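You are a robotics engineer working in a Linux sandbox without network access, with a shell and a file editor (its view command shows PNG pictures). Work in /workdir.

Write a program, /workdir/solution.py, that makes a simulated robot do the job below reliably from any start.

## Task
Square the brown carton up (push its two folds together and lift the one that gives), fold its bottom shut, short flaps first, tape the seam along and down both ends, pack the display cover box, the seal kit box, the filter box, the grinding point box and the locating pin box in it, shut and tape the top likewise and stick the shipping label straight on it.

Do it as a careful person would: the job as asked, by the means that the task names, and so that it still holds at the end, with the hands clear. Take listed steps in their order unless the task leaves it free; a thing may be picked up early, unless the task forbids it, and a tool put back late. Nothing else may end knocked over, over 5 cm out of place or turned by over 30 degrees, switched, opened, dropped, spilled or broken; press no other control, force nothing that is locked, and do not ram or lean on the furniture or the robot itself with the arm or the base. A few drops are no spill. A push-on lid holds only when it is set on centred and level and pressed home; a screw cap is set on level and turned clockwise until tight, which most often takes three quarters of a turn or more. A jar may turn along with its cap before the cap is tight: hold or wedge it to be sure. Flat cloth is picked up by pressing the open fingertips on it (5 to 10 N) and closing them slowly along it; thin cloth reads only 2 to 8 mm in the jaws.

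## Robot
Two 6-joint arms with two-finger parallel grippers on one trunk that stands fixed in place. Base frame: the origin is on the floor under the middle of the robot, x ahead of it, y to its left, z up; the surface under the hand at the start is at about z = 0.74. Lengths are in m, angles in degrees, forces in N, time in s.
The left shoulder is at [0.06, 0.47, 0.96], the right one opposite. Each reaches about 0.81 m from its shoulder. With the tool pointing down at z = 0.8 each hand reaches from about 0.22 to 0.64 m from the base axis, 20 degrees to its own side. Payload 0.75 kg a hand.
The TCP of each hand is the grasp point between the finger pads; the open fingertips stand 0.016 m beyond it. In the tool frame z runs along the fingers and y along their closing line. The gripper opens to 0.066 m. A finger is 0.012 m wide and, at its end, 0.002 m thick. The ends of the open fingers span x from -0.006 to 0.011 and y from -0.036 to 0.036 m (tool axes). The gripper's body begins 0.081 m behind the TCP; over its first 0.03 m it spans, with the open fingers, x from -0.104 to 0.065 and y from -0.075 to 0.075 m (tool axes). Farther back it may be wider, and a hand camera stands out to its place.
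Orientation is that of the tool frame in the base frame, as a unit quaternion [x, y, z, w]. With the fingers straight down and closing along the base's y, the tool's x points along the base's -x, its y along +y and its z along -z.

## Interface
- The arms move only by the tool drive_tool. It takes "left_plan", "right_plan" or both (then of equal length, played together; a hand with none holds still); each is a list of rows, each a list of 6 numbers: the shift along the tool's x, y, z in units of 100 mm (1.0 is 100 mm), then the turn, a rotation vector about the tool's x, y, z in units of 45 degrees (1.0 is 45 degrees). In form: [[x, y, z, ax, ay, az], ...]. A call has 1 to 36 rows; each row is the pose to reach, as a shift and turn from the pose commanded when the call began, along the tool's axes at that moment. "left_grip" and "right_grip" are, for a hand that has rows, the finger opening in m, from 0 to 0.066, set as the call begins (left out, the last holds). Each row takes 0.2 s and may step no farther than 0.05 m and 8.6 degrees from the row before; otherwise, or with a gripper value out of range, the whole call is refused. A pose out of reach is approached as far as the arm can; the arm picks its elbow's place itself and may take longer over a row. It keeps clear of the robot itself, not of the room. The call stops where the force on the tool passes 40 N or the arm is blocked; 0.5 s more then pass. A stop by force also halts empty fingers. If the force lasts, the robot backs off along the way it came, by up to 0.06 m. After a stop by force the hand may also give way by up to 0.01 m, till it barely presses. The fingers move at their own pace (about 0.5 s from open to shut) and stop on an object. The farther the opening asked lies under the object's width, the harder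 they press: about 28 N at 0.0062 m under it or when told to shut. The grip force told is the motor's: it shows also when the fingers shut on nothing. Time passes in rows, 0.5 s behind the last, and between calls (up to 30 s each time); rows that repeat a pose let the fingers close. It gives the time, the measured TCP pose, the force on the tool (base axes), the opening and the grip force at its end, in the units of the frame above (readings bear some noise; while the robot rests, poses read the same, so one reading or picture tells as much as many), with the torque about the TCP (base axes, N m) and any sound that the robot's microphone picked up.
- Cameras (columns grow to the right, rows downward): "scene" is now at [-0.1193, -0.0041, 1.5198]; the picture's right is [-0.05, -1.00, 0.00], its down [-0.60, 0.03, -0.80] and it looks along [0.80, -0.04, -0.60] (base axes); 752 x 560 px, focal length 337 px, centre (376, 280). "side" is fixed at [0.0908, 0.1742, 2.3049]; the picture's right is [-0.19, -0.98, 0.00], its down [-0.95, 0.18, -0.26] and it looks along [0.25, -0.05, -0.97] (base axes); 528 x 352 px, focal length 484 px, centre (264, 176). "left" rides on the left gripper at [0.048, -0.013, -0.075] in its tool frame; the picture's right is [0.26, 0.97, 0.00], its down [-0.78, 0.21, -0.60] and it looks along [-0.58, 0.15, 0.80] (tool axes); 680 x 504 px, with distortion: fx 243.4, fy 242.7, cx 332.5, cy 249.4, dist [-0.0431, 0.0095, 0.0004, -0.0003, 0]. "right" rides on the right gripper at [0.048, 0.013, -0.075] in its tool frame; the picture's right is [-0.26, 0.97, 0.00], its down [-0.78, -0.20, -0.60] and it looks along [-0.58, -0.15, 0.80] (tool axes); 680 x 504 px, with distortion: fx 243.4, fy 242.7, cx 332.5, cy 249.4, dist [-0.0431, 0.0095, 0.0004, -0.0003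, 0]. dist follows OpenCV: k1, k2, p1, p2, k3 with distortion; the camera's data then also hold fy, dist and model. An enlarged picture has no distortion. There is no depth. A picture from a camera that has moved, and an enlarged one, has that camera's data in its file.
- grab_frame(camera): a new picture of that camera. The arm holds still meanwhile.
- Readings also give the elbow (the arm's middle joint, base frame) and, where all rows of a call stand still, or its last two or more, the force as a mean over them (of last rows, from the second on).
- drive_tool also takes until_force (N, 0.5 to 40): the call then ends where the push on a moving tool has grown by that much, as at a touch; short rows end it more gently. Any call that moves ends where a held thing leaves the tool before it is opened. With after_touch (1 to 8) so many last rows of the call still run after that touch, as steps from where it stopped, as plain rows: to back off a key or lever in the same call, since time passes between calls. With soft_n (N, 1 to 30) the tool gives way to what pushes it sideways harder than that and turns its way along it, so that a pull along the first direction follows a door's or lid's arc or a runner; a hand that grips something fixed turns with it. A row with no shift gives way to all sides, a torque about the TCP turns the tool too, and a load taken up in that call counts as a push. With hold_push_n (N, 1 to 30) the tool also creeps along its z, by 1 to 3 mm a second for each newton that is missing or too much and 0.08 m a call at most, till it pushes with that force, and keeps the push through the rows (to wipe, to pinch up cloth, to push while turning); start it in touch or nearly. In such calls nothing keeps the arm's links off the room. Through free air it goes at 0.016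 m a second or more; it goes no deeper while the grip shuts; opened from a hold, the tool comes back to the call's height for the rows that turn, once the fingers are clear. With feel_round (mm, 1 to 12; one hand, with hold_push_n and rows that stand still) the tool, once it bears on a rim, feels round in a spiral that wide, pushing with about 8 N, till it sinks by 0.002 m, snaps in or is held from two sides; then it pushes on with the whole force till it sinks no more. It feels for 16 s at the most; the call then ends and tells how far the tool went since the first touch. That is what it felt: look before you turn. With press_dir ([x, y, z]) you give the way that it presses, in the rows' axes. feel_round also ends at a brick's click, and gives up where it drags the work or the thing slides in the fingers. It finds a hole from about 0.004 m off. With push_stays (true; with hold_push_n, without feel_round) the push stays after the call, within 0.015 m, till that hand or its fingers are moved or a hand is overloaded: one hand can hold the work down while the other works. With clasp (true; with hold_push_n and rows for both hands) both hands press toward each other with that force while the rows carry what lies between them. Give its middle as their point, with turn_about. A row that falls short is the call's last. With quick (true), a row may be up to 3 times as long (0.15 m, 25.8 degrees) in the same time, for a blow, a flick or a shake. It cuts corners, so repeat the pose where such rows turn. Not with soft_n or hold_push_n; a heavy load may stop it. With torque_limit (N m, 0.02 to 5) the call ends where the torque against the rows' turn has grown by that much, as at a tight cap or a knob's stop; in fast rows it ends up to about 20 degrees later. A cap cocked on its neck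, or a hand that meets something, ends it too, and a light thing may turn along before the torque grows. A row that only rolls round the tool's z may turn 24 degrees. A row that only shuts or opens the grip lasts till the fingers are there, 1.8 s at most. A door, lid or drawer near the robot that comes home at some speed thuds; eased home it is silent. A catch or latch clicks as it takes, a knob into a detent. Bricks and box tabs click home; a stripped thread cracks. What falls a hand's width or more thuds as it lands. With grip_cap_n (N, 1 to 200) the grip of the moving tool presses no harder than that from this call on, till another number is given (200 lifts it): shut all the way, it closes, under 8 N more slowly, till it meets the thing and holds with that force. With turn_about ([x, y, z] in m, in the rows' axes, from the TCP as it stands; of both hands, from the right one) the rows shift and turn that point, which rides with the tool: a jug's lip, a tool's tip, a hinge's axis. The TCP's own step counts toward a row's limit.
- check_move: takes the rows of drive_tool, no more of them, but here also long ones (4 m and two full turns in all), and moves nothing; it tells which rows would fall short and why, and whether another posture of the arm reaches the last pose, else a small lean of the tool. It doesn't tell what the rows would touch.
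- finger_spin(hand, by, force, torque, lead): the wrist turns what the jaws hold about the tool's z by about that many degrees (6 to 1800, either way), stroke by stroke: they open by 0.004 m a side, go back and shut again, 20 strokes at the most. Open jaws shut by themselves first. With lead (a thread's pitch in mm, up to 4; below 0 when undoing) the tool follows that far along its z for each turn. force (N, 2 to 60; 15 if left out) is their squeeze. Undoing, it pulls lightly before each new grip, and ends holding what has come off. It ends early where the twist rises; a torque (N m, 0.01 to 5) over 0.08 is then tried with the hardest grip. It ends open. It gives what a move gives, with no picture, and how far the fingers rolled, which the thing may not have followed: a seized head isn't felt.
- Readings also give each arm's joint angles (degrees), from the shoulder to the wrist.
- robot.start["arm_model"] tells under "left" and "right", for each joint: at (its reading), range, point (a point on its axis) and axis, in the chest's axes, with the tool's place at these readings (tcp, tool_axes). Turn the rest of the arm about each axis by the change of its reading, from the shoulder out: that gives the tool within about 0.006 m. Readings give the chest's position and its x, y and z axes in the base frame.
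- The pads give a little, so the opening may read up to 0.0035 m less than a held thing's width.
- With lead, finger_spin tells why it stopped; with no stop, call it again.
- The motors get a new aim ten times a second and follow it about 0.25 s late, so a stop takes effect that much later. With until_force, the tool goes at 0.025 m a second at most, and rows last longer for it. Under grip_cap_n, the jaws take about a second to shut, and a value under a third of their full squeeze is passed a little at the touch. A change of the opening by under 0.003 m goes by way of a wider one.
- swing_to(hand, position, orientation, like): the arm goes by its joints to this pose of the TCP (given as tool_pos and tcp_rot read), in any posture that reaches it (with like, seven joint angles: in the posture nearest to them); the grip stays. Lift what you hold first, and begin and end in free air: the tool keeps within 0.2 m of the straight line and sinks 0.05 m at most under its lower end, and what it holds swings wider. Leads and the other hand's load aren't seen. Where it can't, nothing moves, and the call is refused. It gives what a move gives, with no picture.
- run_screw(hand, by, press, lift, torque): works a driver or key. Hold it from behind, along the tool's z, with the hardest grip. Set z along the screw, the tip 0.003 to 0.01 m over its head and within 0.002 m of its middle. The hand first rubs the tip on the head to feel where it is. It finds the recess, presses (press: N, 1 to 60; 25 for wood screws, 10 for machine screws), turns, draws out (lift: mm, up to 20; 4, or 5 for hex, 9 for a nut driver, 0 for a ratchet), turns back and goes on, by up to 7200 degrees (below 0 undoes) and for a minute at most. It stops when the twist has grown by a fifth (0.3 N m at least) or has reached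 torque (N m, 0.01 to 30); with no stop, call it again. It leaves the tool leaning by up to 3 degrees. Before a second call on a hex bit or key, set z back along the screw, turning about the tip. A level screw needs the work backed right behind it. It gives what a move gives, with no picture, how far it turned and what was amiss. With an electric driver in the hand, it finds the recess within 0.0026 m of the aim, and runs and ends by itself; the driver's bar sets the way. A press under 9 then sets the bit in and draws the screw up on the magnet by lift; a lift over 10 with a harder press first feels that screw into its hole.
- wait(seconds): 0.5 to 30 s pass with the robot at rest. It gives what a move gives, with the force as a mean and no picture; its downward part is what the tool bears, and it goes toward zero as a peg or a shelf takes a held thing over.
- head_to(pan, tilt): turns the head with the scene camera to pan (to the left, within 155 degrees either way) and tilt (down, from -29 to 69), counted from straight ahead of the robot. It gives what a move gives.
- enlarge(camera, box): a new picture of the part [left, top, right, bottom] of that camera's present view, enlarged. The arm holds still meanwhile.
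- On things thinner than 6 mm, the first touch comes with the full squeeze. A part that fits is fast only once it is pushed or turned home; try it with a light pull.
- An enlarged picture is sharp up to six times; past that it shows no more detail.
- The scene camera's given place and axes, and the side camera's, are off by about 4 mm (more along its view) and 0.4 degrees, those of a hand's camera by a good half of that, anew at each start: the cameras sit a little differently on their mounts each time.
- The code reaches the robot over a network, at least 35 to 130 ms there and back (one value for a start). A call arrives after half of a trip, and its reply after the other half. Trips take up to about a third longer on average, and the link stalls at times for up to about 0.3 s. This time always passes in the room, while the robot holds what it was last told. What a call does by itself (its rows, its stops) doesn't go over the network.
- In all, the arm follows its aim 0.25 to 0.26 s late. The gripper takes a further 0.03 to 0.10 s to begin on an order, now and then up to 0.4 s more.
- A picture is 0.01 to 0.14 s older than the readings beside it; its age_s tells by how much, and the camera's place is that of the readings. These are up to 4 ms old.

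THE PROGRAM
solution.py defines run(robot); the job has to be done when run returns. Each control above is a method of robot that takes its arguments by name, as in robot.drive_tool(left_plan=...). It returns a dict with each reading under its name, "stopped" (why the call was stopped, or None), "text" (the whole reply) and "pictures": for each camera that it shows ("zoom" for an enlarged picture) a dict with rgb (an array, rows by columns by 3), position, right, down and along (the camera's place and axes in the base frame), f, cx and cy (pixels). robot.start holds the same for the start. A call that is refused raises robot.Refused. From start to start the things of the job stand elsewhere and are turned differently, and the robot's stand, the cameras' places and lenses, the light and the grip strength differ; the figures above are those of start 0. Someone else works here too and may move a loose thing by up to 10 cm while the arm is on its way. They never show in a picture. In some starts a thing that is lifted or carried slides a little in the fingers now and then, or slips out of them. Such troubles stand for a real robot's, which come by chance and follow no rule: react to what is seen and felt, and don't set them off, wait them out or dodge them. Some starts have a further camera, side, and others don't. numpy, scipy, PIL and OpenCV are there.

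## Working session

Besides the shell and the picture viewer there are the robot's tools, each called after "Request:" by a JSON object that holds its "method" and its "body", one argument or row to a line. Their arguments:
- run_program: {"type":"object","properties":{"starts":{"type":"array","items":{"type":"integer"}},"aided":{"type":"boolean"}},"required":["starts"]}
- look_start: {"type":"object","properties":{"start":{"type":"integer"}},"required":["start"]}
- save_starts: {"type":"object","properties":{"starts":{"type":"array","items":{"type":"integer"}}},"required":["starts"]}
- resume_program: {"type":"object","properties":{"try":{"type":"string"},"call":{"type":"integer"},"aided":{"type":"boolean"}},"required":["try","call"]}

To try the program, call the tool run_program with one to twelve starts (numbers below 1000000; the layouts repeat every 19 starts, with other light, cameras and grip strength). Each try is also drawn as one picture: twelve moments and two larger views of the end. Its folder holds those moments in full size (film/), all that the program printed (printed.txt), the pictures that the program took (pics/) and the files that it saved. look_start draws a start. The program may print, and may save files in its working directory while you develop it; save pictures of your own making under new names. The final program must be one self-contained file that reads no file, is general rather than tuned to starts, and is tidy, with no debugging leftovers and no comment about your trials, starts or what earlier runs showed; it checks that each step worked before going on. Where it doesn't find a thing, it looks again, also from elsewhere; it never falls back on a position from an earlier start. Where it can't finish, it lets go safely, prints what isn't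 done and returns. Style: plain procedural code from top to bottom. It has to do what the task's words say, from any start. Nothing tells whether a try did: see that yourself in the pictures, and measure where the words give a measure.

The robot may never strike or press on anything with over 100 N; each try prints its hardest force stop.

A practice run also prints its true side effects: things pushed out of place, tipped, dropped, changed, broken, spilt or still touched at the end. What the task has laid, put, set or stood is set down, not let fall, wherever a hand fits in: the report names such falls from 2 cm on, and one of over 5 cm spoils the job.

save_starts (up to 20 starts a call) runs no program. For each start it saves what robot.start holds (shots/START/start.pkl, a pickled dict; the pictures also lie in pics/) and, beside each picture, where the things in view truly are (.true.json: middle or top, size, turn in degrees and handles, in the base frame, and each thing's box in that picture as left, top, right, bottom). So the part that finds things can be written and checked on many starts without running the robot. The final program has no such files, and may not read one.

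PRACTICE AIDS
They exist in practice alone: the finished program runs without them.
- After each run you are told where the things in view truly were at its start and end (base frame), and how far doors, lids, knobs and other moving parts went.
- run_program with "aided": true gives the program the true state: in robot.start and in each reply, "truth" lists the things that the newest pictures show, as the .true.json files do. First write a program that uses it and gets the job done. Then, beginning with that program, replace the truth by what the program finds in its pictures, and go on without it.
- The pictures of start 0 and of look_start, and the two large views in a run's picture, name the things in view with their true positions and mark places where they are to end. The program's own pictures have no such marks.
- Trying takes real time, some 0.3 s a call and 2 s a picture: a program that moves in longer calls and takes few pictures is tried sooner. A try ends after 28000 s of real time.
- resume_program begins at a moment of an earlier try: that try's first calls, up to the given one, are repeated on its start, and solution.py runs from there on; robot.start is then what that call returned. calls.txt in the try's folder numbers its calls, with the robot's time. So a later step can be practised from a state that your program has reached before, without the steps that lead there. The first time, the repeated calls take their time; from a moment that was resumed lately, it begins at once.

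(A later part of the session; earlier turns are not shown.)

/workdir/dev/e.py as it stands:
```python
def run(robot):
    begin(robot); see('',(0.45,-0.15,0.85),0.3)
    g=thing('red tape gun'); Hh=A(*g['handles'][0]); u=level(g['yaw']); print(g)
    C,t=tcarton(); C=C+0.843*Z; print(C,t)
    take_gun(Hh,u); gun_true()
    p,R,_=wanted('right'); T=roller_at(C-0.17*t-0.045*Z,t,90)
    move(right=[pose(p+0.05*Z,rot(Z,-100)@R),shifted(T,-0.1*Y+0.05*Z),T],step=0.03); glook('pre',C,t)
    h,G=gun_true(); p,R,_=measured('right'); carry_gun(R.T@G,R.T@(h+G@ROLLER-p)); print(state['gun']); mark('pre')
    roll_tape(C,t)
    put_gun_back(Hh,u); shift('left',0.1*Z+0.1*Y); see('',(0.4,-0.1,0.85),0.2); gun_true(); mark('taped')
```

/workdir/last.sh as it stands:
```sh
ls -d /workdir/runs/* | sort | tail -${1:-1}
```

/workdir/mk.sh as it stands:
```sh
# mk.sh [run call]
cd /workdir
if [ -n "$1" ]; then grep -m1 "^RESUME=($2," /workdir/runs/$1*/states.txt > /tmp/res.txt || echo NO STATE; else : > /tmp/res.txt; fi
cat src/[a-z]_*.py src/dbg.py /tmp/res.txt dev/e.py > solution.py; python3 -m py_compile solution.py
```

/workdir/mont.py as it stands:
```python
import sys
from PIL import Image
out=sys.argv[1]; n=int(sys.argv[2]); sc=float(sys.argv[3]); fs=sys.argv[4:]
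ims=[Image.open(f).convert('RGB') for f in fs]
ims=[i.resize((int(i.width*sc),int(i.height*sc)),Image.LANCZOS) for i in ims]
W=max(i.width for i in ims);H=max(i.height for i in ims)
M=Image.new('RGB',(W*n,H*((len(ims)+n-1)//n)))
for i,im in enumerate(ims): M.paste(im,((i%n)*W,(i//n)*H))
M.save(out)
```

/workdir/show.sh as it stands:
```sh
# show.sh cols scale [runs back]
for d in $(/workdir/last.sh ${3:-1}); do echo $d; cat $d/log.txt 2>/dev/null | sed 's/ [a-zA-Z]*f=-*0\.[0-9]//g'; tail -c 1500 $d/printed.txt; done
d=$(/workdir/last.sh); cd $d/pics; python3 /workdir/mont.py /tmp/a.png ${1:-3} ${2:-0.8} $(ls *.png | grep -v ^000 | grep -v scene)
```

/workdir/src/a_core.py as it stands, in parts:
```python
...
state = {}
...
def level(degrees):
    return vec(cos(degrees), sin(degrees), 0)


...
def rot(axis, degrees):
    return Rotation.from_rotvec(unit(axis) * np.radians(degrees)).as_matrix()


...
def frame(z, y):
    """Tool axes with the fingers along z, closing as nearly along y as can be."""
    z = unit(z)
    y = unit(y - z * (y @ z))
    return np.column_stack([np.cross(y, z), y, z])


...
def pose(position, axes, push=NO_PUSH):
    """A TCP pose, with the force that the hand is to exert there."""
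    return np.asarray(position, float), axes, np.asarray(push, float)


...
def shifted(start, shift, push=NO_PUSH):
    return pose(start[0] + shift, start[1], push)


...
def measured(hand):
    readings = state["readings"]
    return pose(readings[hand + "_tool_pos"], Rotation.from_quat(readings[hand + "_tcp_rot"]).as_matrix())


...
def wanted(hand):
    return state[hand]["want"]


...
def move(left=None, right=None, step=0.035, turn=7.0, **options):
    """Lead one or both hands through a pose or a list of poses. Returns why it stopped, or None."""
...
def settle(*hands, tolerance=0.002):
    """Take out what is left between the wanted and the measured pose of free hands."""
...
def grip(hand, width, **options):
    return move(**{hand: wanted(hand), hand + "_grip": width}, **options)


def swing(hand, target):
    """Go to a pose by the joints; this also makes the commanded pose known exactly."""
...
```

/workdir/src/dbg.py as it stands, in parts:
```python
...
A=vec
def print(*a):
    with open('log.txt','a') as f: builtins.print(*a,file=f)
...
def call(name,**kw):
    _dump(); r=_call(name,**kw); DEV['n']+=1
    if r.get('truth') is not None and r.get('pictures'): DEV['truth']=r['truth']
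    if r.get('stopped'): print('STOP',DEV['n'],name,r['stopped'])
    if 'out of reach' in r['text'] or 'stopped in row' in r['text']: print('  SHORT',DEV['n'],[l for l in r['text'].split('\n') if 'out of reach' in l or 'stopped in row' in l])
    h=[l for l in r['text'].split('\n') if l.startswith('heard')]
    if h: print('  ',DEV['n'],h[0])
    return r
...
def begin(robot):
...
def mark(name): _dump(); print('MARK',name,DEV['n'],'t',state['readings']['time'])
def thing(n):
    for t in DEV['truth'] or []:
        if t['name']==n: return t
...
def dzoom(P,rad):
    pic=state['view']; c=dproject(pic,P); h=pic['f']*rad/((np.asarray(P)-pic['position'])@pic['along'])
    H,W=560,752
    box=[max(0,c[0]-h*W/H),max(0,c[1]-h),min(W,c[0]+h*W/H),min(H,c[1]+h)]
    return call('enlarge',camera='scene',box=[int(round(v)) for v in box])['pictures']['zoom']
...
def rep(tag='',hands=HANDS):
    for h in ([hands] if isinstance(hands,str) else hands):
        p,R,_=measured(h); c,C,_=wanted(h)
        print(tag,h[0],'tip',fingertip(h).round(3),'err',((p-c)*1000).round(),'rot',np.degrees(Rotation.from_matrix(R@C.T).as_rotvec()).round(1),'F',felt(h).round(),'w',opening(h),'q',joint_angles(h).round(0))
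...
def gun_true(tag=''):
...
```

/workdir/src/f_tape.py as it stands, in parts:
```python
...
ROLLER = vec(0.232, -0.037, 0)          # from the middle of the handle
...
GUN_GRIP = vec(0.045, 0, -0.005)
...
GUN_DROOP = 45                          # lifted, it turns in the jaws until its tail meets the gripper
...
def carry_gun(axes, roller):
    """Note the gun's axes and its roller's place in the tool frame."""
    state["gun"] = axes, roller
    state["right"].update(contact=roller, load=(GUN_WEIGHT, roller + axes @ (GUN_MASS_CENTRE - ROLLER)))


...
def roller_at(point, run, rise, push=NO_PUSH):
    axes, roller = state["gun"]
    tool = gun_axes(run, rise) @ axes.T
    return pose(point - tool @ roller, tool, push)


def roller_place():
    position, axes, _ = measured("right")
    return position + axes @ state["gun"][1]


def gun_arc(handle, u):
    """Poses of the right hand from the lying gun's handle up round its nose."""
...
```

```bash
cd /workdir; ./show.sh 3 0.6
```

```text
/workdir/runs/048_start2
 l tip [0.344 0.059 0.85 ] err [11.  6.  4.] rot [-0.2 -0.8  1.5] F [ 1.  7. 19.] w 0.0655 q [ 52.  18. 117.  60.  10. -71.]
 r tip [ 0.383 -0.111  0.945] err [ 1. -1. -1.] rot [ 0.2 -0.2  0.2] F [ 6.  4. -2.] w 0.0 q [ 31.  15. 102.  52.  55.  -6.]
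 C=([0.357, -0.046, 0.792], 149.0, 90) Fbf=90.0 Ftf=90.5 bbf=90.0 btf=86.0 bw=88.6 rbf=89.7 rtf=93.0 rw=91.4
Traceback (most recent call last):
  File "solution.py", line 781, in run
    g=thing('red tape gun'); Hh=A(*g['handles'][0]); u=level(g['yaw']); print(g)
                                   ~^^^^^^^^^^^
TypeError: 'NoneType' object is not subscriptable
```

View /tmp/a.png

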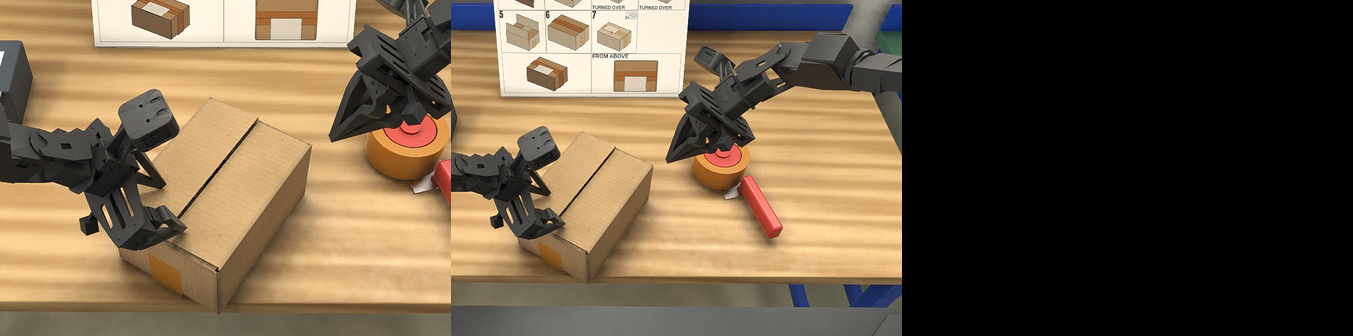

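```bash
cd /workdir; sed -i "s/g=thing('red tape gun'); Hh=.*/Hh=A(0.410,-0.312,0.769); u=level(16)/" dev/e.py; ./mk.sh 047 279
```

```text
(no output)
```

Request:
{"method": "resume_program", "body": {
  "try": "047_start2",
  "call": 279,
  "aided": true
}}

```text
start 2: the program ran to its end; ended at 470 s after 53 calls; force stops 0; side effects: none; picture: runs/049_start2/film.png
truly, at the start (base frame, m): brown carton middle [0.465, 0.125, 0.742], turned -90.0 degrees; display cover box middle [0.344, 0.31, 0.752], turned -98.0 degrees; brown carton inside top [0.42, 0.125, 0.818], turned -90.0 degrees; seal kit box middle [0.67, 0.221, 0.752], turned -18.0 degrees; filter box middle [0.489, 0.428, 0.758], turned -147.0 degrees; grinding point box middle [0.357, 0.568, 0.751], turned 152.0 degrees; locating pin box middle [0.484, -0.443, 0.754], turned -180.0 degrees; shipping label middle [0.6, 0.37, 0.815], turned -90.0 degrees; brown carton back bottom flap middle [0.376, -0.025, 0.751], turned to 0.0 degrees (shut 90.0, open 0.0); brown carton back wall middle [0.465, -0.025, 0.751], turned to 178.0 degrees (shut 90.0, open 0.0); brown carton front bottom flap middle [0.376, 0.125, 0.742], turned to 0.0 degrees (shut 90.0, open 0.0); brown carton left bottom flap middle [0.38, 0.16, 0.748], turned to 0.0 degrees (shut 90.0, open 0.0); brown carton left wall middle [0.465, 0.16, 0.748], turned to 2.0 degrees (shut 90.0, open 0.0); brown carton back top flap middle [0.554, -0.025, 0.751], turned to 0.0 degrees (shut 90.0, open 0.0); label feeder middle [0.626, 0.37, 0.777], turned -90.0 degrees; brown carton front top flap middle [0.554, 0.125, 0.742], turned to 0.0 degrees (shut 90.0, open 0.0)
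truly, at the end (base frame, m): brown carton middle [0.381, 0.043, 0.792], turned 119.0 degrees; filter box middle [0.472, 0.113, 0.786], turned -151.0 degrees; shipping label middle [0.6, 0.37, 0.815], turned -90.0 degrees; brown carton back top flap middle [0.495, 0.102, 0.872], turned to 41.6 degrees (shut 90.0, open 0.0); brown carton right top flap middle [0.413, 0.143, 0.839], turned to 89.5 degrees (shut 90.0, open 0.0); brown carton front top flap middle [0.404, 0.056, 0.871], turned to 43.4 degrees (shut 90.0, open 0.0); red tape gun middle [0.502, -0.266, 0.769], turned 22.0 degrees; brown carton right wall middle [0.395, 0.176, 0.792], turned to 91.3 degrees (shut 90.0, open 0.0); brown carton back wall middle [0.517, 0.114, 0.792], turned to 88.7 degrees (shut 90.0, open 0.0); brown carton left top flap middle [0.486, 0.015, 0.839], turned to 89.6 degrees (shut 90.0, open 0.0); brown carton front bottom flap middle [0.415, 0.061, 0.742], turned to 90.0 degrees (shut 90.0, open 0.0); brown carton left wall middle [0.504, -0.019, 0.792], turned to 91.3 degrees (shut 90.0, open 0.0); brown carton left bottom flap middle [0.486, 0.015, 0.745], turned to 89.7 degrees (shut 90.0, open 0.0); label feeder middle [0.626, 0.37, 0.777], turned -90.0 degrees; leaflet middle [0.849, 0.01, 0.873], turned -90.0 degrees
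truly, parts that move: brown carton back bottom flap turns from 90 (shut) to 0 (open) degrees: 0 at the start, 0 to 0 on the way, 0 at the end; brown carton back wall turns from 90 (shut) to 0 (open) degrees: 178 at the start, 88.6 to 178 on the way, 88.7 at the end; brown carton front bottom flap turns from 90 (shut) to 0 (open) degrees: 0 at the start, 0 to 90.1 on the way, 90 at the end; brown carton left bottom flap turns from 90 (shut) to 0 (open) degrees: 0 at the start, 0 to 89.7 on the way, 89.7 at the end; brown carton left wall turns from 90 (shut) to 0 (open) degrees: 2 at the start, 2 to 91.4 on the way, 91.3 at the end; brown carton back top flap turns from 90 (shut) to 0 (open) degrees: 0 at the start, 0 to 88 on the way, 41.6 at the end; brown carton front top flap turns from 90 (shut) to 0 (open) degrees: 0 at the start, 0 to 90.7 on the way, 43.4 at the end; brown carton right top flap turns from 90 (shut) to 0 (open) degrees: 93 at the start, 89.5 to 97.6 on the way, 89.5 at the end
```

```bash
cd /workdir; ./show.sh 3 0.6
```

```text
/workdir/runs/049_start2
 l tip [0.344 0.059 0.85 ] err [11.  6.  4.] rot [-0.2 -0.8  1.5] F [ 1.  7. 19.] w 0.0655 q [ 52.  18. 117.  60.  10. -71.]
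 r tip [ 0.383 -0.111  0.945] err [ 1. -1. -1.] rot [ 0.2 -0.2  0.2] F [ 6.  4. -2.] w 0.0 q [ 31.  15. 102.  52.  55.  -6.]
 C=([0.357, -0.046, 0.792], 149.0, 90) Ftf=90.5 btf=86.0 bw=88.6 ltf=91.7 lw=91.4 rtf=93.0 rw=91.4
[0.399  0.0185 0.843 ] [-0.8572  0.515   0.    ]
 roller [ 0.643 -0.284  0.77 ] u [0.96 0.28 0.  ] yaw 16.0 tilt 0 gam 90.5 g [ 0.045 -0.002  0.213] pry 0.7 w 0.0223
pre roller [ 0.565 -0.081  0.786] u [ 0.18 -0.02 -0.98] yaw -16.0 tilt 91 gam 44.1 g [ 0.037  0.006 -0.011] pry 10.2 w 0.0221
   s -0.193 lat -0.000 z -0.057 al 80 F [-8.2 -4.9 -4.6] err [-2.  3.  0.]
 roller [ 0.565 -0.081  0.786] u [ 0.18 -0.02 -0.98] yaw -16.0 tilt 91 gam 44.1 g [ 0.037  0.006 -0.011] pry 10.2 w 0.0221
(array([[ 0.6794, -0.122 ,  0.7236],
       [-0.1767, -0.9843, -0.    ],
       [ 0.7122, -0.1279, -0.6902]]), array([0.1456, 0.008 , 0.1367]))
MARK pre 287 t 406.6
roll -0.150 -0.058 90 F 0 0 -> -0.148 -0.057 [-9.  -4.1 -5.1]
   289 heard: rip
roll -0.120 -0.058 90 F 9 0 -> -0.112 -0.056 [17.2  1.3 -5.5]
wall roller [ 0.502 -0.049  0.783] u [ 0.04 -0.   -1.  ] yaw -72.0 tilt 88 gam 46.6 g [ 0.035  0.006 -0.011] pry 13.2 w 0.023
   s -0.123 lat 0.005 z -0.060 al 88 F [17.2  1.3 -5.5] err [-3.  4.  1.]
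roll -0.120 -0.020 90 F 9 0 -> -0.106 -0.021 [ 7.8 -3.7 -7.6]
roll -0.120 -0.016 90 F 9 0 -> -0.106 -0.018 [ 8.4 -3.4 -8.7]
roll -0.120 -0.012 90 F 9 0 -> -0.106 -0.014 [ 8.2 -3.1 -9.4]
roll -0.120 -0.008 90 F 9 0 -> -0.106 -0.010 [ 8.4 -3.5 -9.1]
roll -0.120 -0.004 90 F 9 0 -> -0.106 -0.005 [ 6.9 -3.2 -8.4]
roll -0.120 0.000 90 F 9 0 -> -0.106 -0.002 [ 7.6 -3.2 -9.2]
roll -0.120 0.004 90 F 9 0 -> -0.106 0.004 [ 8.  -3.5 -8.1]
roll -0.120 0.008 90 F 9 0 -> -0.072 0.021 [ 2.4  0.6 -5.1]
over roller [ 0.458 -0.026  0.86 ] u [-0.04 -0.01 -1.  ] yaw -148.0 tilt 87 gam 49.2 g [ 0.034  0.01  -0.01 ] pry 11.8 w 0.0221
   s -0.074 lat 0.008 z 0.017 al 92 F [ 2.4  0.6 -5.1] err [-27.  26.  10.]
roll -0.085 0.021 75 F 0 -11 -> -0.078 0.011 [6.5 7.5 2.1]
roll -0.060 0.011 75 F 0 -11 -> -0.068 0.010 [6.4 4.5 4.9]
   302 heard: snap
roll -0.040 0.010 75 F 0 -11 -> -0.047 0.009 [5.7 4.7 5.2]
aside roller [ 0.429 -0.026  0.858] u [ 0.22 -0.19 -0.96] yaw -47.0 tilt 82 gam 49.5 g [ 0.042  0.004 -0.012] pry 11.6 w 0.0221
   s -0.049 lat 0.022 z 0.015 al 73 F [3.7 5.2 4. ] err [ 1. -3. -0.]
MARK aside 304 t 425.2
roll -0.010 0.009 75 F 0 -11 -> -0.018 0.009 [4.6 4.2 4.3]
roll 0.020 0.009 75 F 0 -11 -> 0.012 0.009 [3.8 5.2 4.5]
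roll 0.050 0.009 75 F 0 -11 -> 0.034 0.001 [ 0.4 -7.9  1. ]
roll 0.075 0.001 75 F 0 -11 -> 0.039 -0.001 [ 3.5 -6.3  8.2]
roll 0.095 -0.001 75 F 0 -11 -> 0.052 -0.004 [ 5.1 -8.7  4.5]
roll 0.095 -0.004 60 F 0 -8 -> 0.098 -0.022 [-1.1 -8.2 -5.5]
roll 0.095 -0.022 45 F 0 -8 -> 0.104 -0.044 [-0.1 -9.6 -4.1]
roll 0.095 -0.044 30 F 0 -8 -> 0.102 -0.068 [  1.3 -11.5  -3.5]
tilt roller [0.282 0.06  0.78 ] u [ 0.66 -0.46 -0.59] yaw -37.0 tilt 82 gam 47.4 g [ 0.053 -0.001 -0.015] pry 6.1 w 0.0204
   s 0.121 lat 0.025 z -0.063 al 37 F [  1.3 -11.5  -3.5] err [ -3.  -4. -18.]
 l tip [0.443 0.043 0.849] err [-11. -10.   6.] rot [-0.9  1.5 -0.7] F [-2. -3. 26.] w 0.0658 q [  30.   54.   60.   58.   79. -110.]
 r tip [0.204 0.148 0.908] err [ -3.  -4. -18.] rot [ 0.3  2.6 -1. ] F [  1. -12.  -4.] w 0.0204 q [ 94.  50.  59. -67.  66.  44.]
MARK tilt 313 t 438.3
roll 0.108 -0.006 30 F 0 -5 -> 0.111 -0.022 [ 0.7  1.2 -8. ]
roll 0.120 -0.006 30 F 0 -2 -> 0.121 -0.012 [  1.5 -14.4  -3.9]
roll 0.135 -0.012 30 F 0 0 -> 0.136 -0.013 [  1.8 -13.7  -4.2]
roll 0.125 -0.020 30 F 0 0 -> 0.124 -0.022 [-1.1 16.  -4.9]
roll 0.116 -0.020 30 F -8 -0 -> 0.066 -0.016 [ 0.3 14.7 -6. ]
roll 0.116 -0.045 30 F -8 -0 -> 0.066 -0.040 [ 0.5  0.7 -1.9]
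roll 0.116 -0.065 30 F -8 -0 -> 0.065 -0.059 [ 0.   0.4 -1.3]
down roller [0.317 0.051 0.788] u [ 0.67 -0.52 -0.53] yaw -40.0 tilt 82 gam 47.7 g [ 0.053 -0.002 -0.016] pry 5.9 w 0.0204
   s 0.087 lat 0.014 z -0.055 al 32 F [ 0.   0.4 -1.3] err [ 46. -12.  -1.]
 l tip [0.443 0.043 0.849] err [-11. -10.   6.] rot [-0.9  1.5 -0.7] F [-2. -2. 26.] w 0.0658 q [  30.   54.   60.   58.   79. -110.]
 r tip [0.235 0.149 0.905] err [ 46. -12.  -1.] rot [-2.3 -1.4 -3.5] F [ 0.  0. -1.] w 0.0204 q [ 91.  54.  54. -69.  69.  40.]
MARK down 321 t 446.2
roll 0.116 -0.060 40 F -5 -0 -> 0.085 -0.057 [ 0.2 13.  -7. ]
roll 0.116 -0.060 50 F -5 -0 -> 0.084 -0.057 [ 1.2 10.7 -5.1]
roll 0.116 -0.060 60 F -5 -0 -> 0.087 -0.058 [ 0.1 10.4 -6.1]
roll 0.160 -0.055 60 F 0 0 -> 0.162 -0.055 [ -0.8 -10.3  -4.6]
roll 0.170 0.050 60 F 0 0 -> 0.169 0.051 [ -0.4 -11.8  -7.6]
 l tip [0.455 0.153 0.941] err [ 0.  0. -2.] rot [ 0.   0.1 -0.2] F [ 9. -3. -1.] w 0.0658 q [  19.   38.   71.   53.   89. -112.]
 r tip [ 0.454 -0.299  0.898] err [ 1.  0. -1.] rot [-0.2 -0.  -0.2] F [ 1. -1. -3.] w 0.0547 q [  24.   18.   94.   -0.   68. -172.]
 C=([0.381, 0.043, 0.792], 119.0, 90) Fbf=90.0 Ftf=43.4 btf=41.6 bw=88.7 ltf=89.6 lw=91.3 rtf=89.5 rw=91.3
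 roller [ 0.65  -0.265  0.769] u [0.93 0.37 0.  ] yaw 22.0 tilt 0 gam 90.1 g [0.037 0.003 0.144] pry 6.9 w 0.0547
MARK taped 332 t 470.4
```

View /tmp/a.png

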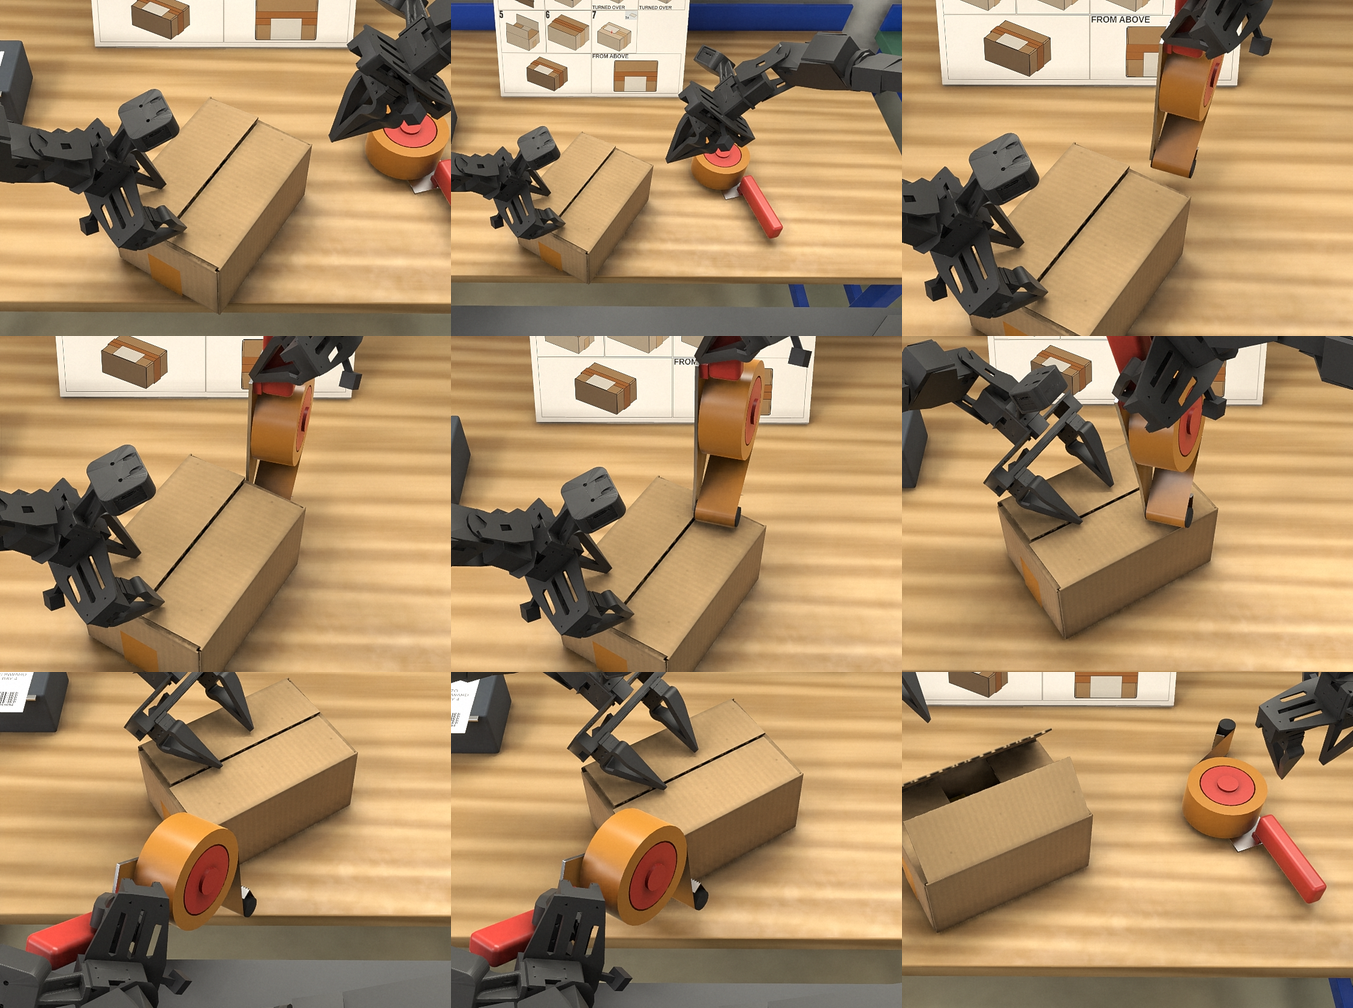

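```bash
cd /workdir; ls runs/040_start2/pics runs/049_start2/pics | grep png | tr '\n' ' '; A=$(ls runs/040_start2/pics/*zoom.png | sed -n '2p;3p;5p;6p'); B=$(ls runs/049_start2/pics/*zoom.png | sed -n '3p;4p;5p'); python3 mont.py /tmp/a.png 3 0.8 $(echo $A | cut -d' ' -f1,2,3) $B; cat dev/util.py
```

```text
130_zoom.png 132_zoom.png 134_zoom.png 144_zoom.png 146_zoom.png 151_zoom.png 158_zoom.png 160_zoom.png 162_zoom.png 164_zoom.png 168_zoom.png 332_zoom.png 333_zoom.png 340_zoom.png 343_zoom.png 353_zoom.png 358_zoom.png 368_zoom.png 376_zoom.png 388_zoom.png import numpy as np, json, cv2
from PIL import Image
def load(path):
    d=json.load(open(path[:-4]+'.json'))
    d={k:(np.array(v) if isinstance(v,list) else v) for k,v in d.items()}
    d['rgb']=np.array(Image.open(path).convert('RGB')); return d
def proj(pic,P):
    d=np.asarray(P,float)-pic['position']
    u,v,w=d@pic['right'],d@pic['down'],d@pic['along']
    x,y=u/w,v/w
    if 'dist' in pic:
        k1,k2,p1,p2,k3=pic['dist']; r2=x*x+y*y; g=1+k1*r2+k2*r2*r2
        x,y=x*g+2*p1*x*y+p2*(r2+2*x*x),y*g+p1*(r2+2*y*y)+2*p2*x*y
    return np.stack([pic['cx']+pic['f']*x,pic['cy']+pic.get('fy',pic['f'])*y],-1)
def ray(pic,u,v):
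    return pic['along']+pic['right']*(u-pic['cx'])/pic['f']+pic['down']*(v-pic['cy'])/pic['f']
def onz(pic,u,v,z):
    d=ray(pic,u,v); return pic['position']+d*(z-pic['position'][2])/d[2]
def topview(pic,x0,x1,y0,y1,z,res,grid=0.02):
    xs=np.arange(x1,x0,-res); ys=np.arange(y1,y0,-res)
    P=np.stack(np.broadcast_arrays(xs[:,None],ys[None,:],z),-1)
    uv=proj(pic,P).astype(np.float32)-0.5
    im=cv2.remap(pic['rgb'],uv[...,0],uv[...,1],cv2.INTER_LINEAR)
    if grid:
        o=im.copy()
        for x in np.arange(np.ceil(x0/grid)*grid,x1,grid):
            r=int(round((x1-x)/res)); cv2.line(o,(0,r),(im.shape[1],r),(0,255,255),1); cv2.putText(im,'%.2f'%x,(0,r),0,0.4,(0,0,0));cv2.putText(o,'%.2f'%x,(0,r),0,0.4,(0,0,0))
        for y in np.arange(np.ceil(y0/grid)*grid,y1,grid):
            c=int(round((y1-y)/res)); cv2.line(o,(c,0),(c,im.shape[0]),(0,255,255),1); cv2.putText(im,'%.2f'%y,(c-15,10),0,0.35,(0,0,0));cv2.putText(o,'%.2f'%y,(c-15,10),0,0.35,(0,0,0))
        im=cv2.addWeighted(im,0.7,o,0.3,0)
    return im
```

View /tmp/a.png

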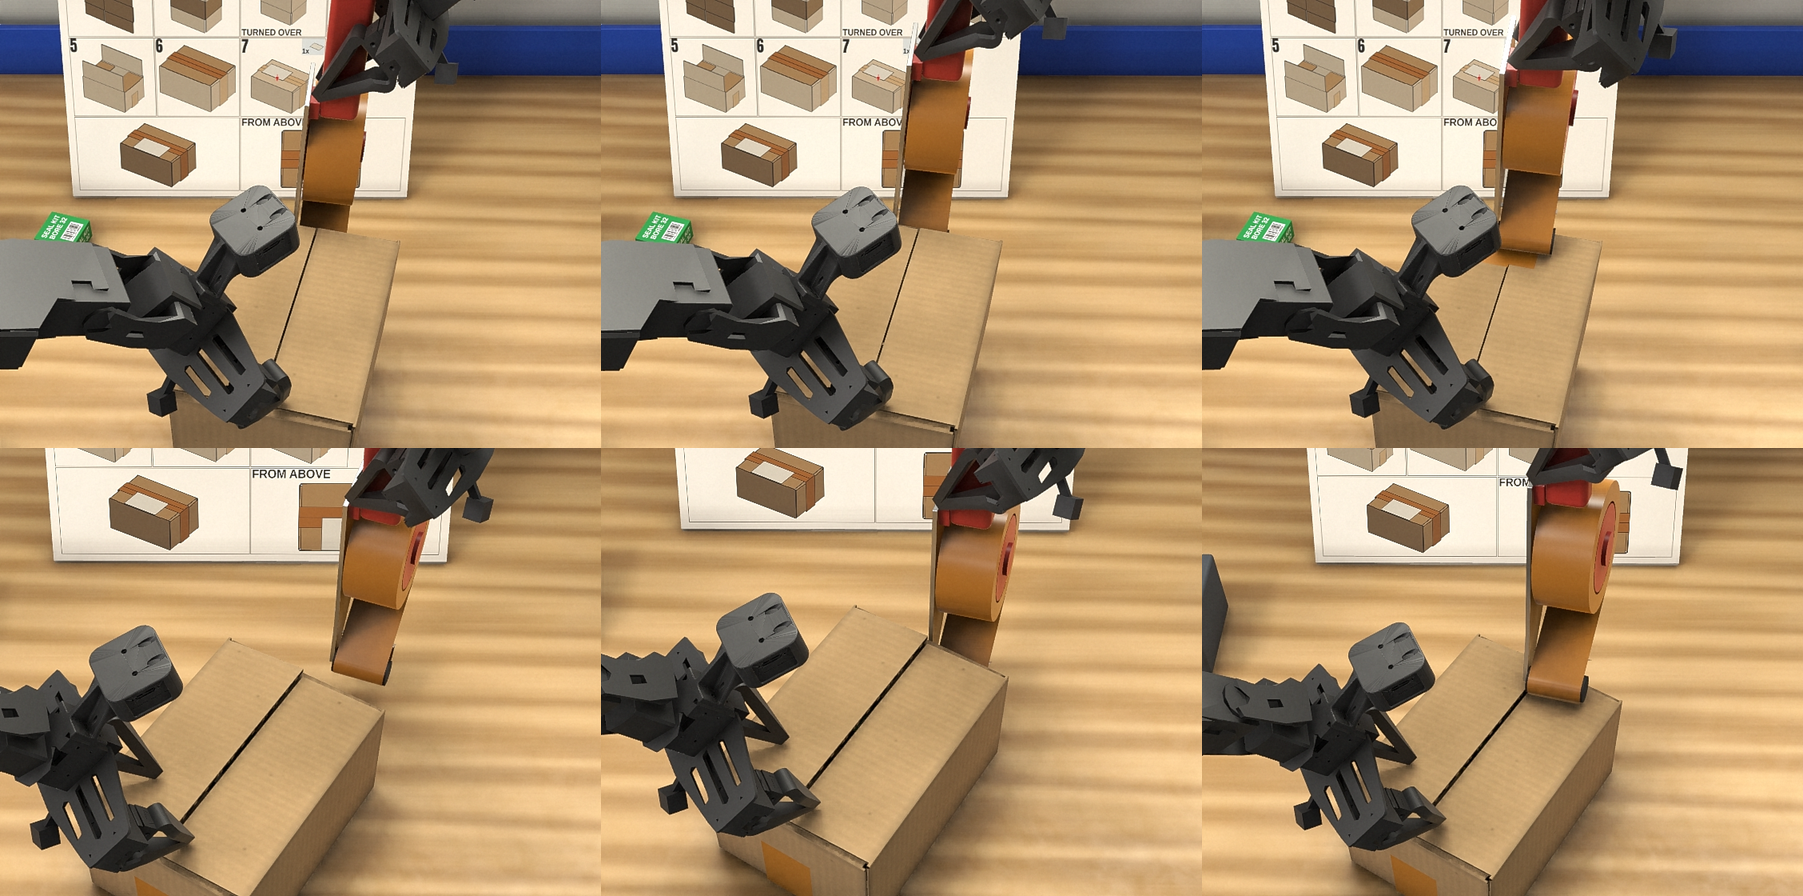

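```bash
cd /workdir; cat > dev/e.py <<'E'
def gl(tag):
    call('grab_frame',camera='right'); dzoom(measured('right')[0]*0.5+0.5*(roller_place() if 'gun' in state else measured('right')[0]),0.16); gun_true(tag); print('    ',thing('red tape gun')); rep('   ','right')
def run(robot):
    begin(robot); state.pop('gun',None)
    handle=A(0.410,-0.312,0.769); u=level(16); C=A(0.399,0.0185,0.843); t=-level(-31)
    arc = gun_arc(handle, u)
    swing("right", shifted(arc[0], 0.1 * Z)); gl('above')
    move(right=arc[0], right_grip=0.055)
    settle("right")
    grip("right", 0, grip_cap_n=12); gl('closed')
    lying = frame(Z, np.cross(Z, u))
    axes = arc[0][1].T @ rot(lying[:, 1], GUN_DROOP) @ lying
    carry_gun(axes, axes @ (ROLLER - GUN_GRIP))
    move(right=arc[1:] + [shifted(arc[0], 0.22 * Z)], step=0.025)
    grip("right", 0, grip_cap_n=200); gl('lifted')
    p,R,_=wanted('right'); T=roller_at(C-0.17*t-0.045*Z,t,90)
    move(right=[pose(p+0.05*Z,rot(Z,-100)@R),shifted(T,-0.1*Y+0.05*Z),T],step=0.03); gl('pre'); mark('pre')
    move(right=roller_at(C-0.19*t+0.02*Z,t,70)); gl('70')
    move(right=roller_at(C-0.19*t-0.03*Z,t,110)); gl('110')
    move(right=T); gl('90')
E
./mk.sh 047 279
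```

```text
(no output)
```

Request:
{"method": "resume_program", "body": {
  "try": "047_start2",
  "call": 279,
  "aided": true
}}

```text
start 2: the program ran to its end; ended at 412 s after 23 calls; force stops 1, the hardest at 40 N; side effects: pk carton back top is still touched; pk carton front top is still touched; pk gun is still touched; picture: runs/050_start2/film.png
truly, at the start (base frame, m): brown carton middle [0.465, 0.125, 0.742], turned -90.0 degrees; display cover box middle [0.344, 0.31, 0.752], turned -98.0 degrees; brown carton inside top [0.42, 0.125, 0.818], turned -90.0 degrees; seal kit box middle [0.67, 0.221, 0.752], turned -18.0 degrees; filter box middle [0.489, 0.428, 0.758], turned -147.0 degrees; grinding point box middle [0.357, 0.568, 0.751], turned 152.0 degrees; locating pin box middle [0.484, -0.443, 0.754], turned -180.0 degrees; shipping label middle [0.6, 0.37, 0.815], turned -90.0 degrees; brown carton back bottom flap middle [0.376, -0.025, 0.751], turned to 0.0 degrees (shut 90.0, open 0.0); brown carton back wall middle [0.465, -0.025, 0.751], turned to 178.0 degrees (shut 90.0, open 0.0); brown carton front bottom flap middle [0.376, 0.125, 0.742], turned to 0.0 degrees (shut 90.0, open 0.0); brown carton left bottom flap middle [0.38, 0.16, 0.748], turned to 0.0 degrees (shut 90.0, open 0.0); brown carton left wall middle [0.465, 0.16, 0.748], turned to 2.0 degrees (shut 90.0, open 0.0); brown carton back top flap middle [0.554, -0.025, 0.751], turned to 0.0 degrees (shut 90.0, open 0.0); label feeder middle [0.626, 0.37, 0.777], turned -90.0 degrees; brown carton front top flap middle [0.554, 0.125, 0.742], turned to 0.0 degrees (shut 90.0, open 0.0)
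truly, at the end (base frame, m): brown carton middle [0.358, -0.046, 0.792], turned 149.0 degrees; display cover box middle [0.4, 0.015, 0.755], turned 58.0 degrees; seal kit box middle [0.462, -0.002, 0.76], turned -33.0 degrees; shipping label middle [0.6, 0.37, 0.815], turned -90.0 degrees; brown carton right top flap middle [0.336, 0.056, 0.839], turned to 89.7 degrees (shut 90.0, open 0.0); red tape gun middle [0.618, -0.142, 0.879], turned 165.0 degrees; brown carton back top flap middle [0.421, 0.051, 0.848], turned to 83.0 degrees (shut 90.0, open 0.0); brown carton right wall middle [0.304, 0.077, 0.792], turned to 91.4 degrees (shut 90.0, open 0.0); brown carton front top flap middle [0.377, -0.014, 0.844], turned to 88.9 degrees (shut 90.0, open 0.0); brown carton back wall middle [0.441, 0.083, 0.792], turned to 88.6 degrees (shut 90.0, open 0.0); brown carton left top flap middle [0.463, -0.019, 0.839], turned to 89.6 degrees (shut 90.0, open 0.0); brown carton left bottom flap middle [0.463, -0.019, 0.745], turned to 89.7 degrees (shut 90.0, open 0.0); brown carton left wall middle [0.495, -0.04, 0.792], turned to 91.4 degrees (shut 90.0, open 0.0); leaflet middle [0.849, 0.01, 0.873], turned -90.0 degrees; label feeder middle [0.626, 0.37, 0.777], turned -90.0 degrees
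truly, parts that move: brown carton back bottom flap turns from 90 (shut) to 0 (open) degrees: 0 at the start, 0 to 0 on the way, 0 at the end; brown carton back wall turns from 90 (shut) to 0 (open) degrees: 178 at the start, 88.6 to 178 on the way, 88.6 at the end; brown carton front bottom flap turns from 90 (shut) to 0 (open) degrees: 0 at the start, 0 to 90 on the way, 90 at the end; brown carton left bottom flap turns from 90 (shut) to 0 (open) degrees: 0 at the start, 0 to 89.7 on the way, 89.7 at the end; brown carton left wall turns from 90 (shut) to 0 (open) degrees: 2 at the start, 2 to 91.4 on the way, 91.4 at the end; brown carton back top flap turns from 90 (shut) to 0 (open) degrees: 0 at the start, 0 to 86.5 on the way, 83 at the end; brown carton front top flap turns from 90 (shut) to 0 (open) degrees: 0 at the start, 0 to 90.5 on the way, 88.9 at the end; brown carton right top flap turns from 90 (shut) to 0 (open) degrees: 93 at the start, 89.7 to 93 on the way, 89.7 at the end
```

```bash
cd /workdir; ./show.sh 4 0.62
```

```text
/workdir/runs/050_start2
above roller [ 0.643 -0.284  0.769] u [0.96 0.28 0.  ] yaw 16.0 tilt 0 gam 90.3 g [ 0.045 -0.001  0.094] pry 0.8 w 0.0
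     {'name': 'red tape gun', 'centre': [0.495, -0.27, 0.769], 'size': [0.307, 0.125, 0.058], 'yaw': 16.0, 'tilt': 0, 'foot_top_z': [0.74, 0.798], 'handles': [[0.41, -0.312, 0.769]]}
    r tip [ 0.454 -0.3    0.847] err [ 0. -0. -1.] rot [-0.1  0.2 -0.1] F [-5. -2.  0.] w 0.0 q [  23.   23.   98.   -0.   60. -172.]
closed roller [ 0.643 -0.283  0.769] u [0.96 0.28 0.  ] yaw 16.0 tilt 0 gam 90.3 g [ 0.045 -0.003 -0.008] pry 0.3 w 0.0235
     {'name': 'red tape gun', 'centre': [0.495, -0.269, 0.769], 'size': [0.307, 0.125, 0.058], 'yaw': 16.0, 'tilt': 0, 'foot_top_z': [0.74, 0.798], 'handles': [[0.41, -0.311, 0.769]]}
    r tip [ 0.454 -0.301  0.745] err [ 1. -2. -3.] rot [-0.3  0.2  0.3] F [ 0. -0.  2.] w 0.0235 q [  23.   34.  101.   -0.   45. -172.]
lifted roller [ 0.592 -0.274  0.846] u [ 0.61  0.29 -0.74] yaw 25.0 tilt 46 gam 42.2 g [ 0.04  -0.003 -0.014] pry 7.3 w 0.0223
     {'name': 'red tape gun', 'centre': [0.49, -0.263, 0.953], 'size': [0.307, 0.125, 0.058], 'yaw': 25.0, 'tilt': 46, 'foot_top_z': [0.819, 1.088], 'handles': [[0.439, -0.306, 1.021]]}
    r tip [ 0.454 -0.3    0.966] err [ 1. -0. -2.] rot [-0.4  0.2 -0.3] F [ 9.  2. -4.] w 0.0223 q [  23.   15.   85.   -0.   80. -172.]
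pre roller [ 0.566 -0.081  0.786] u [ 0.18 -0.02 -0.98] yaw -18.0 tilt 90 gam 43.9 g [ 0.037  0.006 -0.011] pry 10.4 w 0.0221
     {'name': 'red tape gun', 'centre': [0.586, -0.106, 0.931], 'size': [0.307, 0.125, 0.058], 'yaw': -18.0, 'tilt': 90, 'foot_top_z': [0.769, 1.093], 'handles': [[0.555, -0.095, 1.02]]}
    r tip [ 0.578 -0.079  0.974] err [-2.  3. -0.] rot [-0.   0.5  0.3] F [-9. -4. -4.] w 0.0221 q [ 30.  32.  69.  35.  40. -48.]
MARK pre 293 t 407.0
70 roller [ 0.582 -0.087  0.868] u [ 0.45 -0.17 -0.88] yaw -25.0 tilt 89 gam 43.0 g [ 0.042  0.004 -0.011] pry 9.4 w 0.0221
     {'name': 'red tape gun', 'centre': [0.559, -0.09, 1.015], 'size': [0.307, 0.125, 0.058], 'yaw': -25.0, 'tilt': 89, 'foot_top_z': [0.85, 1.181], 'handles': [[0.504, -0.066, 1.089]]}
    r tip [ 0.541 -0.058  1.045] err [-2.  3.  4.] rot [ 0.6  0.3 -0. ] F [ 8.  7. -1.] w 0.0221 q [ 40.  22.  75.   2.  32. -27.]
110 roller [ 0.572 -0.098  0.788] u [-0.17  0.15 -0.97] yaw 146.0 tilt 92 gam 46.1 g [ 0.031  0.003 -0.013] pry 7.7 w 0.0218
     {'name': 'red tape gun', 'centre': [0.641, -0.145, 0.911], 'size': [0.307, 0.125, 0.058], 'yaw': 146.0, 'tilt': 92, 'foot_top_z': [0.747, 1.076], 'handles': [[0.643, -0.15, 1.006]]}
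    r tip [ 0.65  -0.124  0.966] err [ 2. -3. -1.] rot [-0.   0.1 -0.5] F [-14.  -4.  -5.] w 0.0218 q [ 18.  56.  30.  45.  69. -39.]
STOP 300 drive_tool stopped in row 3 (right hand): the force on the tool passed its limit at 40 N (the readings are from after the stop); the commanded pose is now the measured one
  SHORT 300 ['stopped in row 3 (right hand): the force on the tool passed its limit at 40 N (the readings are from after the stop); the commanded pose is now the measured one']
90 roller [ 0.542 -0.105  0.756] u [-0.23  0.06 -0.97] yaw 165.0 tilt 87 gam 49.5 g [ 0.033  0.001 -0.013] pry 3.2 w 0.0218
     {'name': 'red tape gun', 'centre': [0.618, -0.142, 0.879], 'size': [0.307, 0.125, 0.058], 'yaw': 165.0, 'tilt': 87, 'foot_top_z': [0.714, 1.044], 'handles': [[0.625, -0.139, 0.973]]}
    r tip [ 0.629 -0.115  0.929] err [0. 0. 0.] rot [0. 0. 0.] F [-11.  -5.  -2.] w 0.0218 q [ 21.  48.  50.  44.  56. -46.]
```

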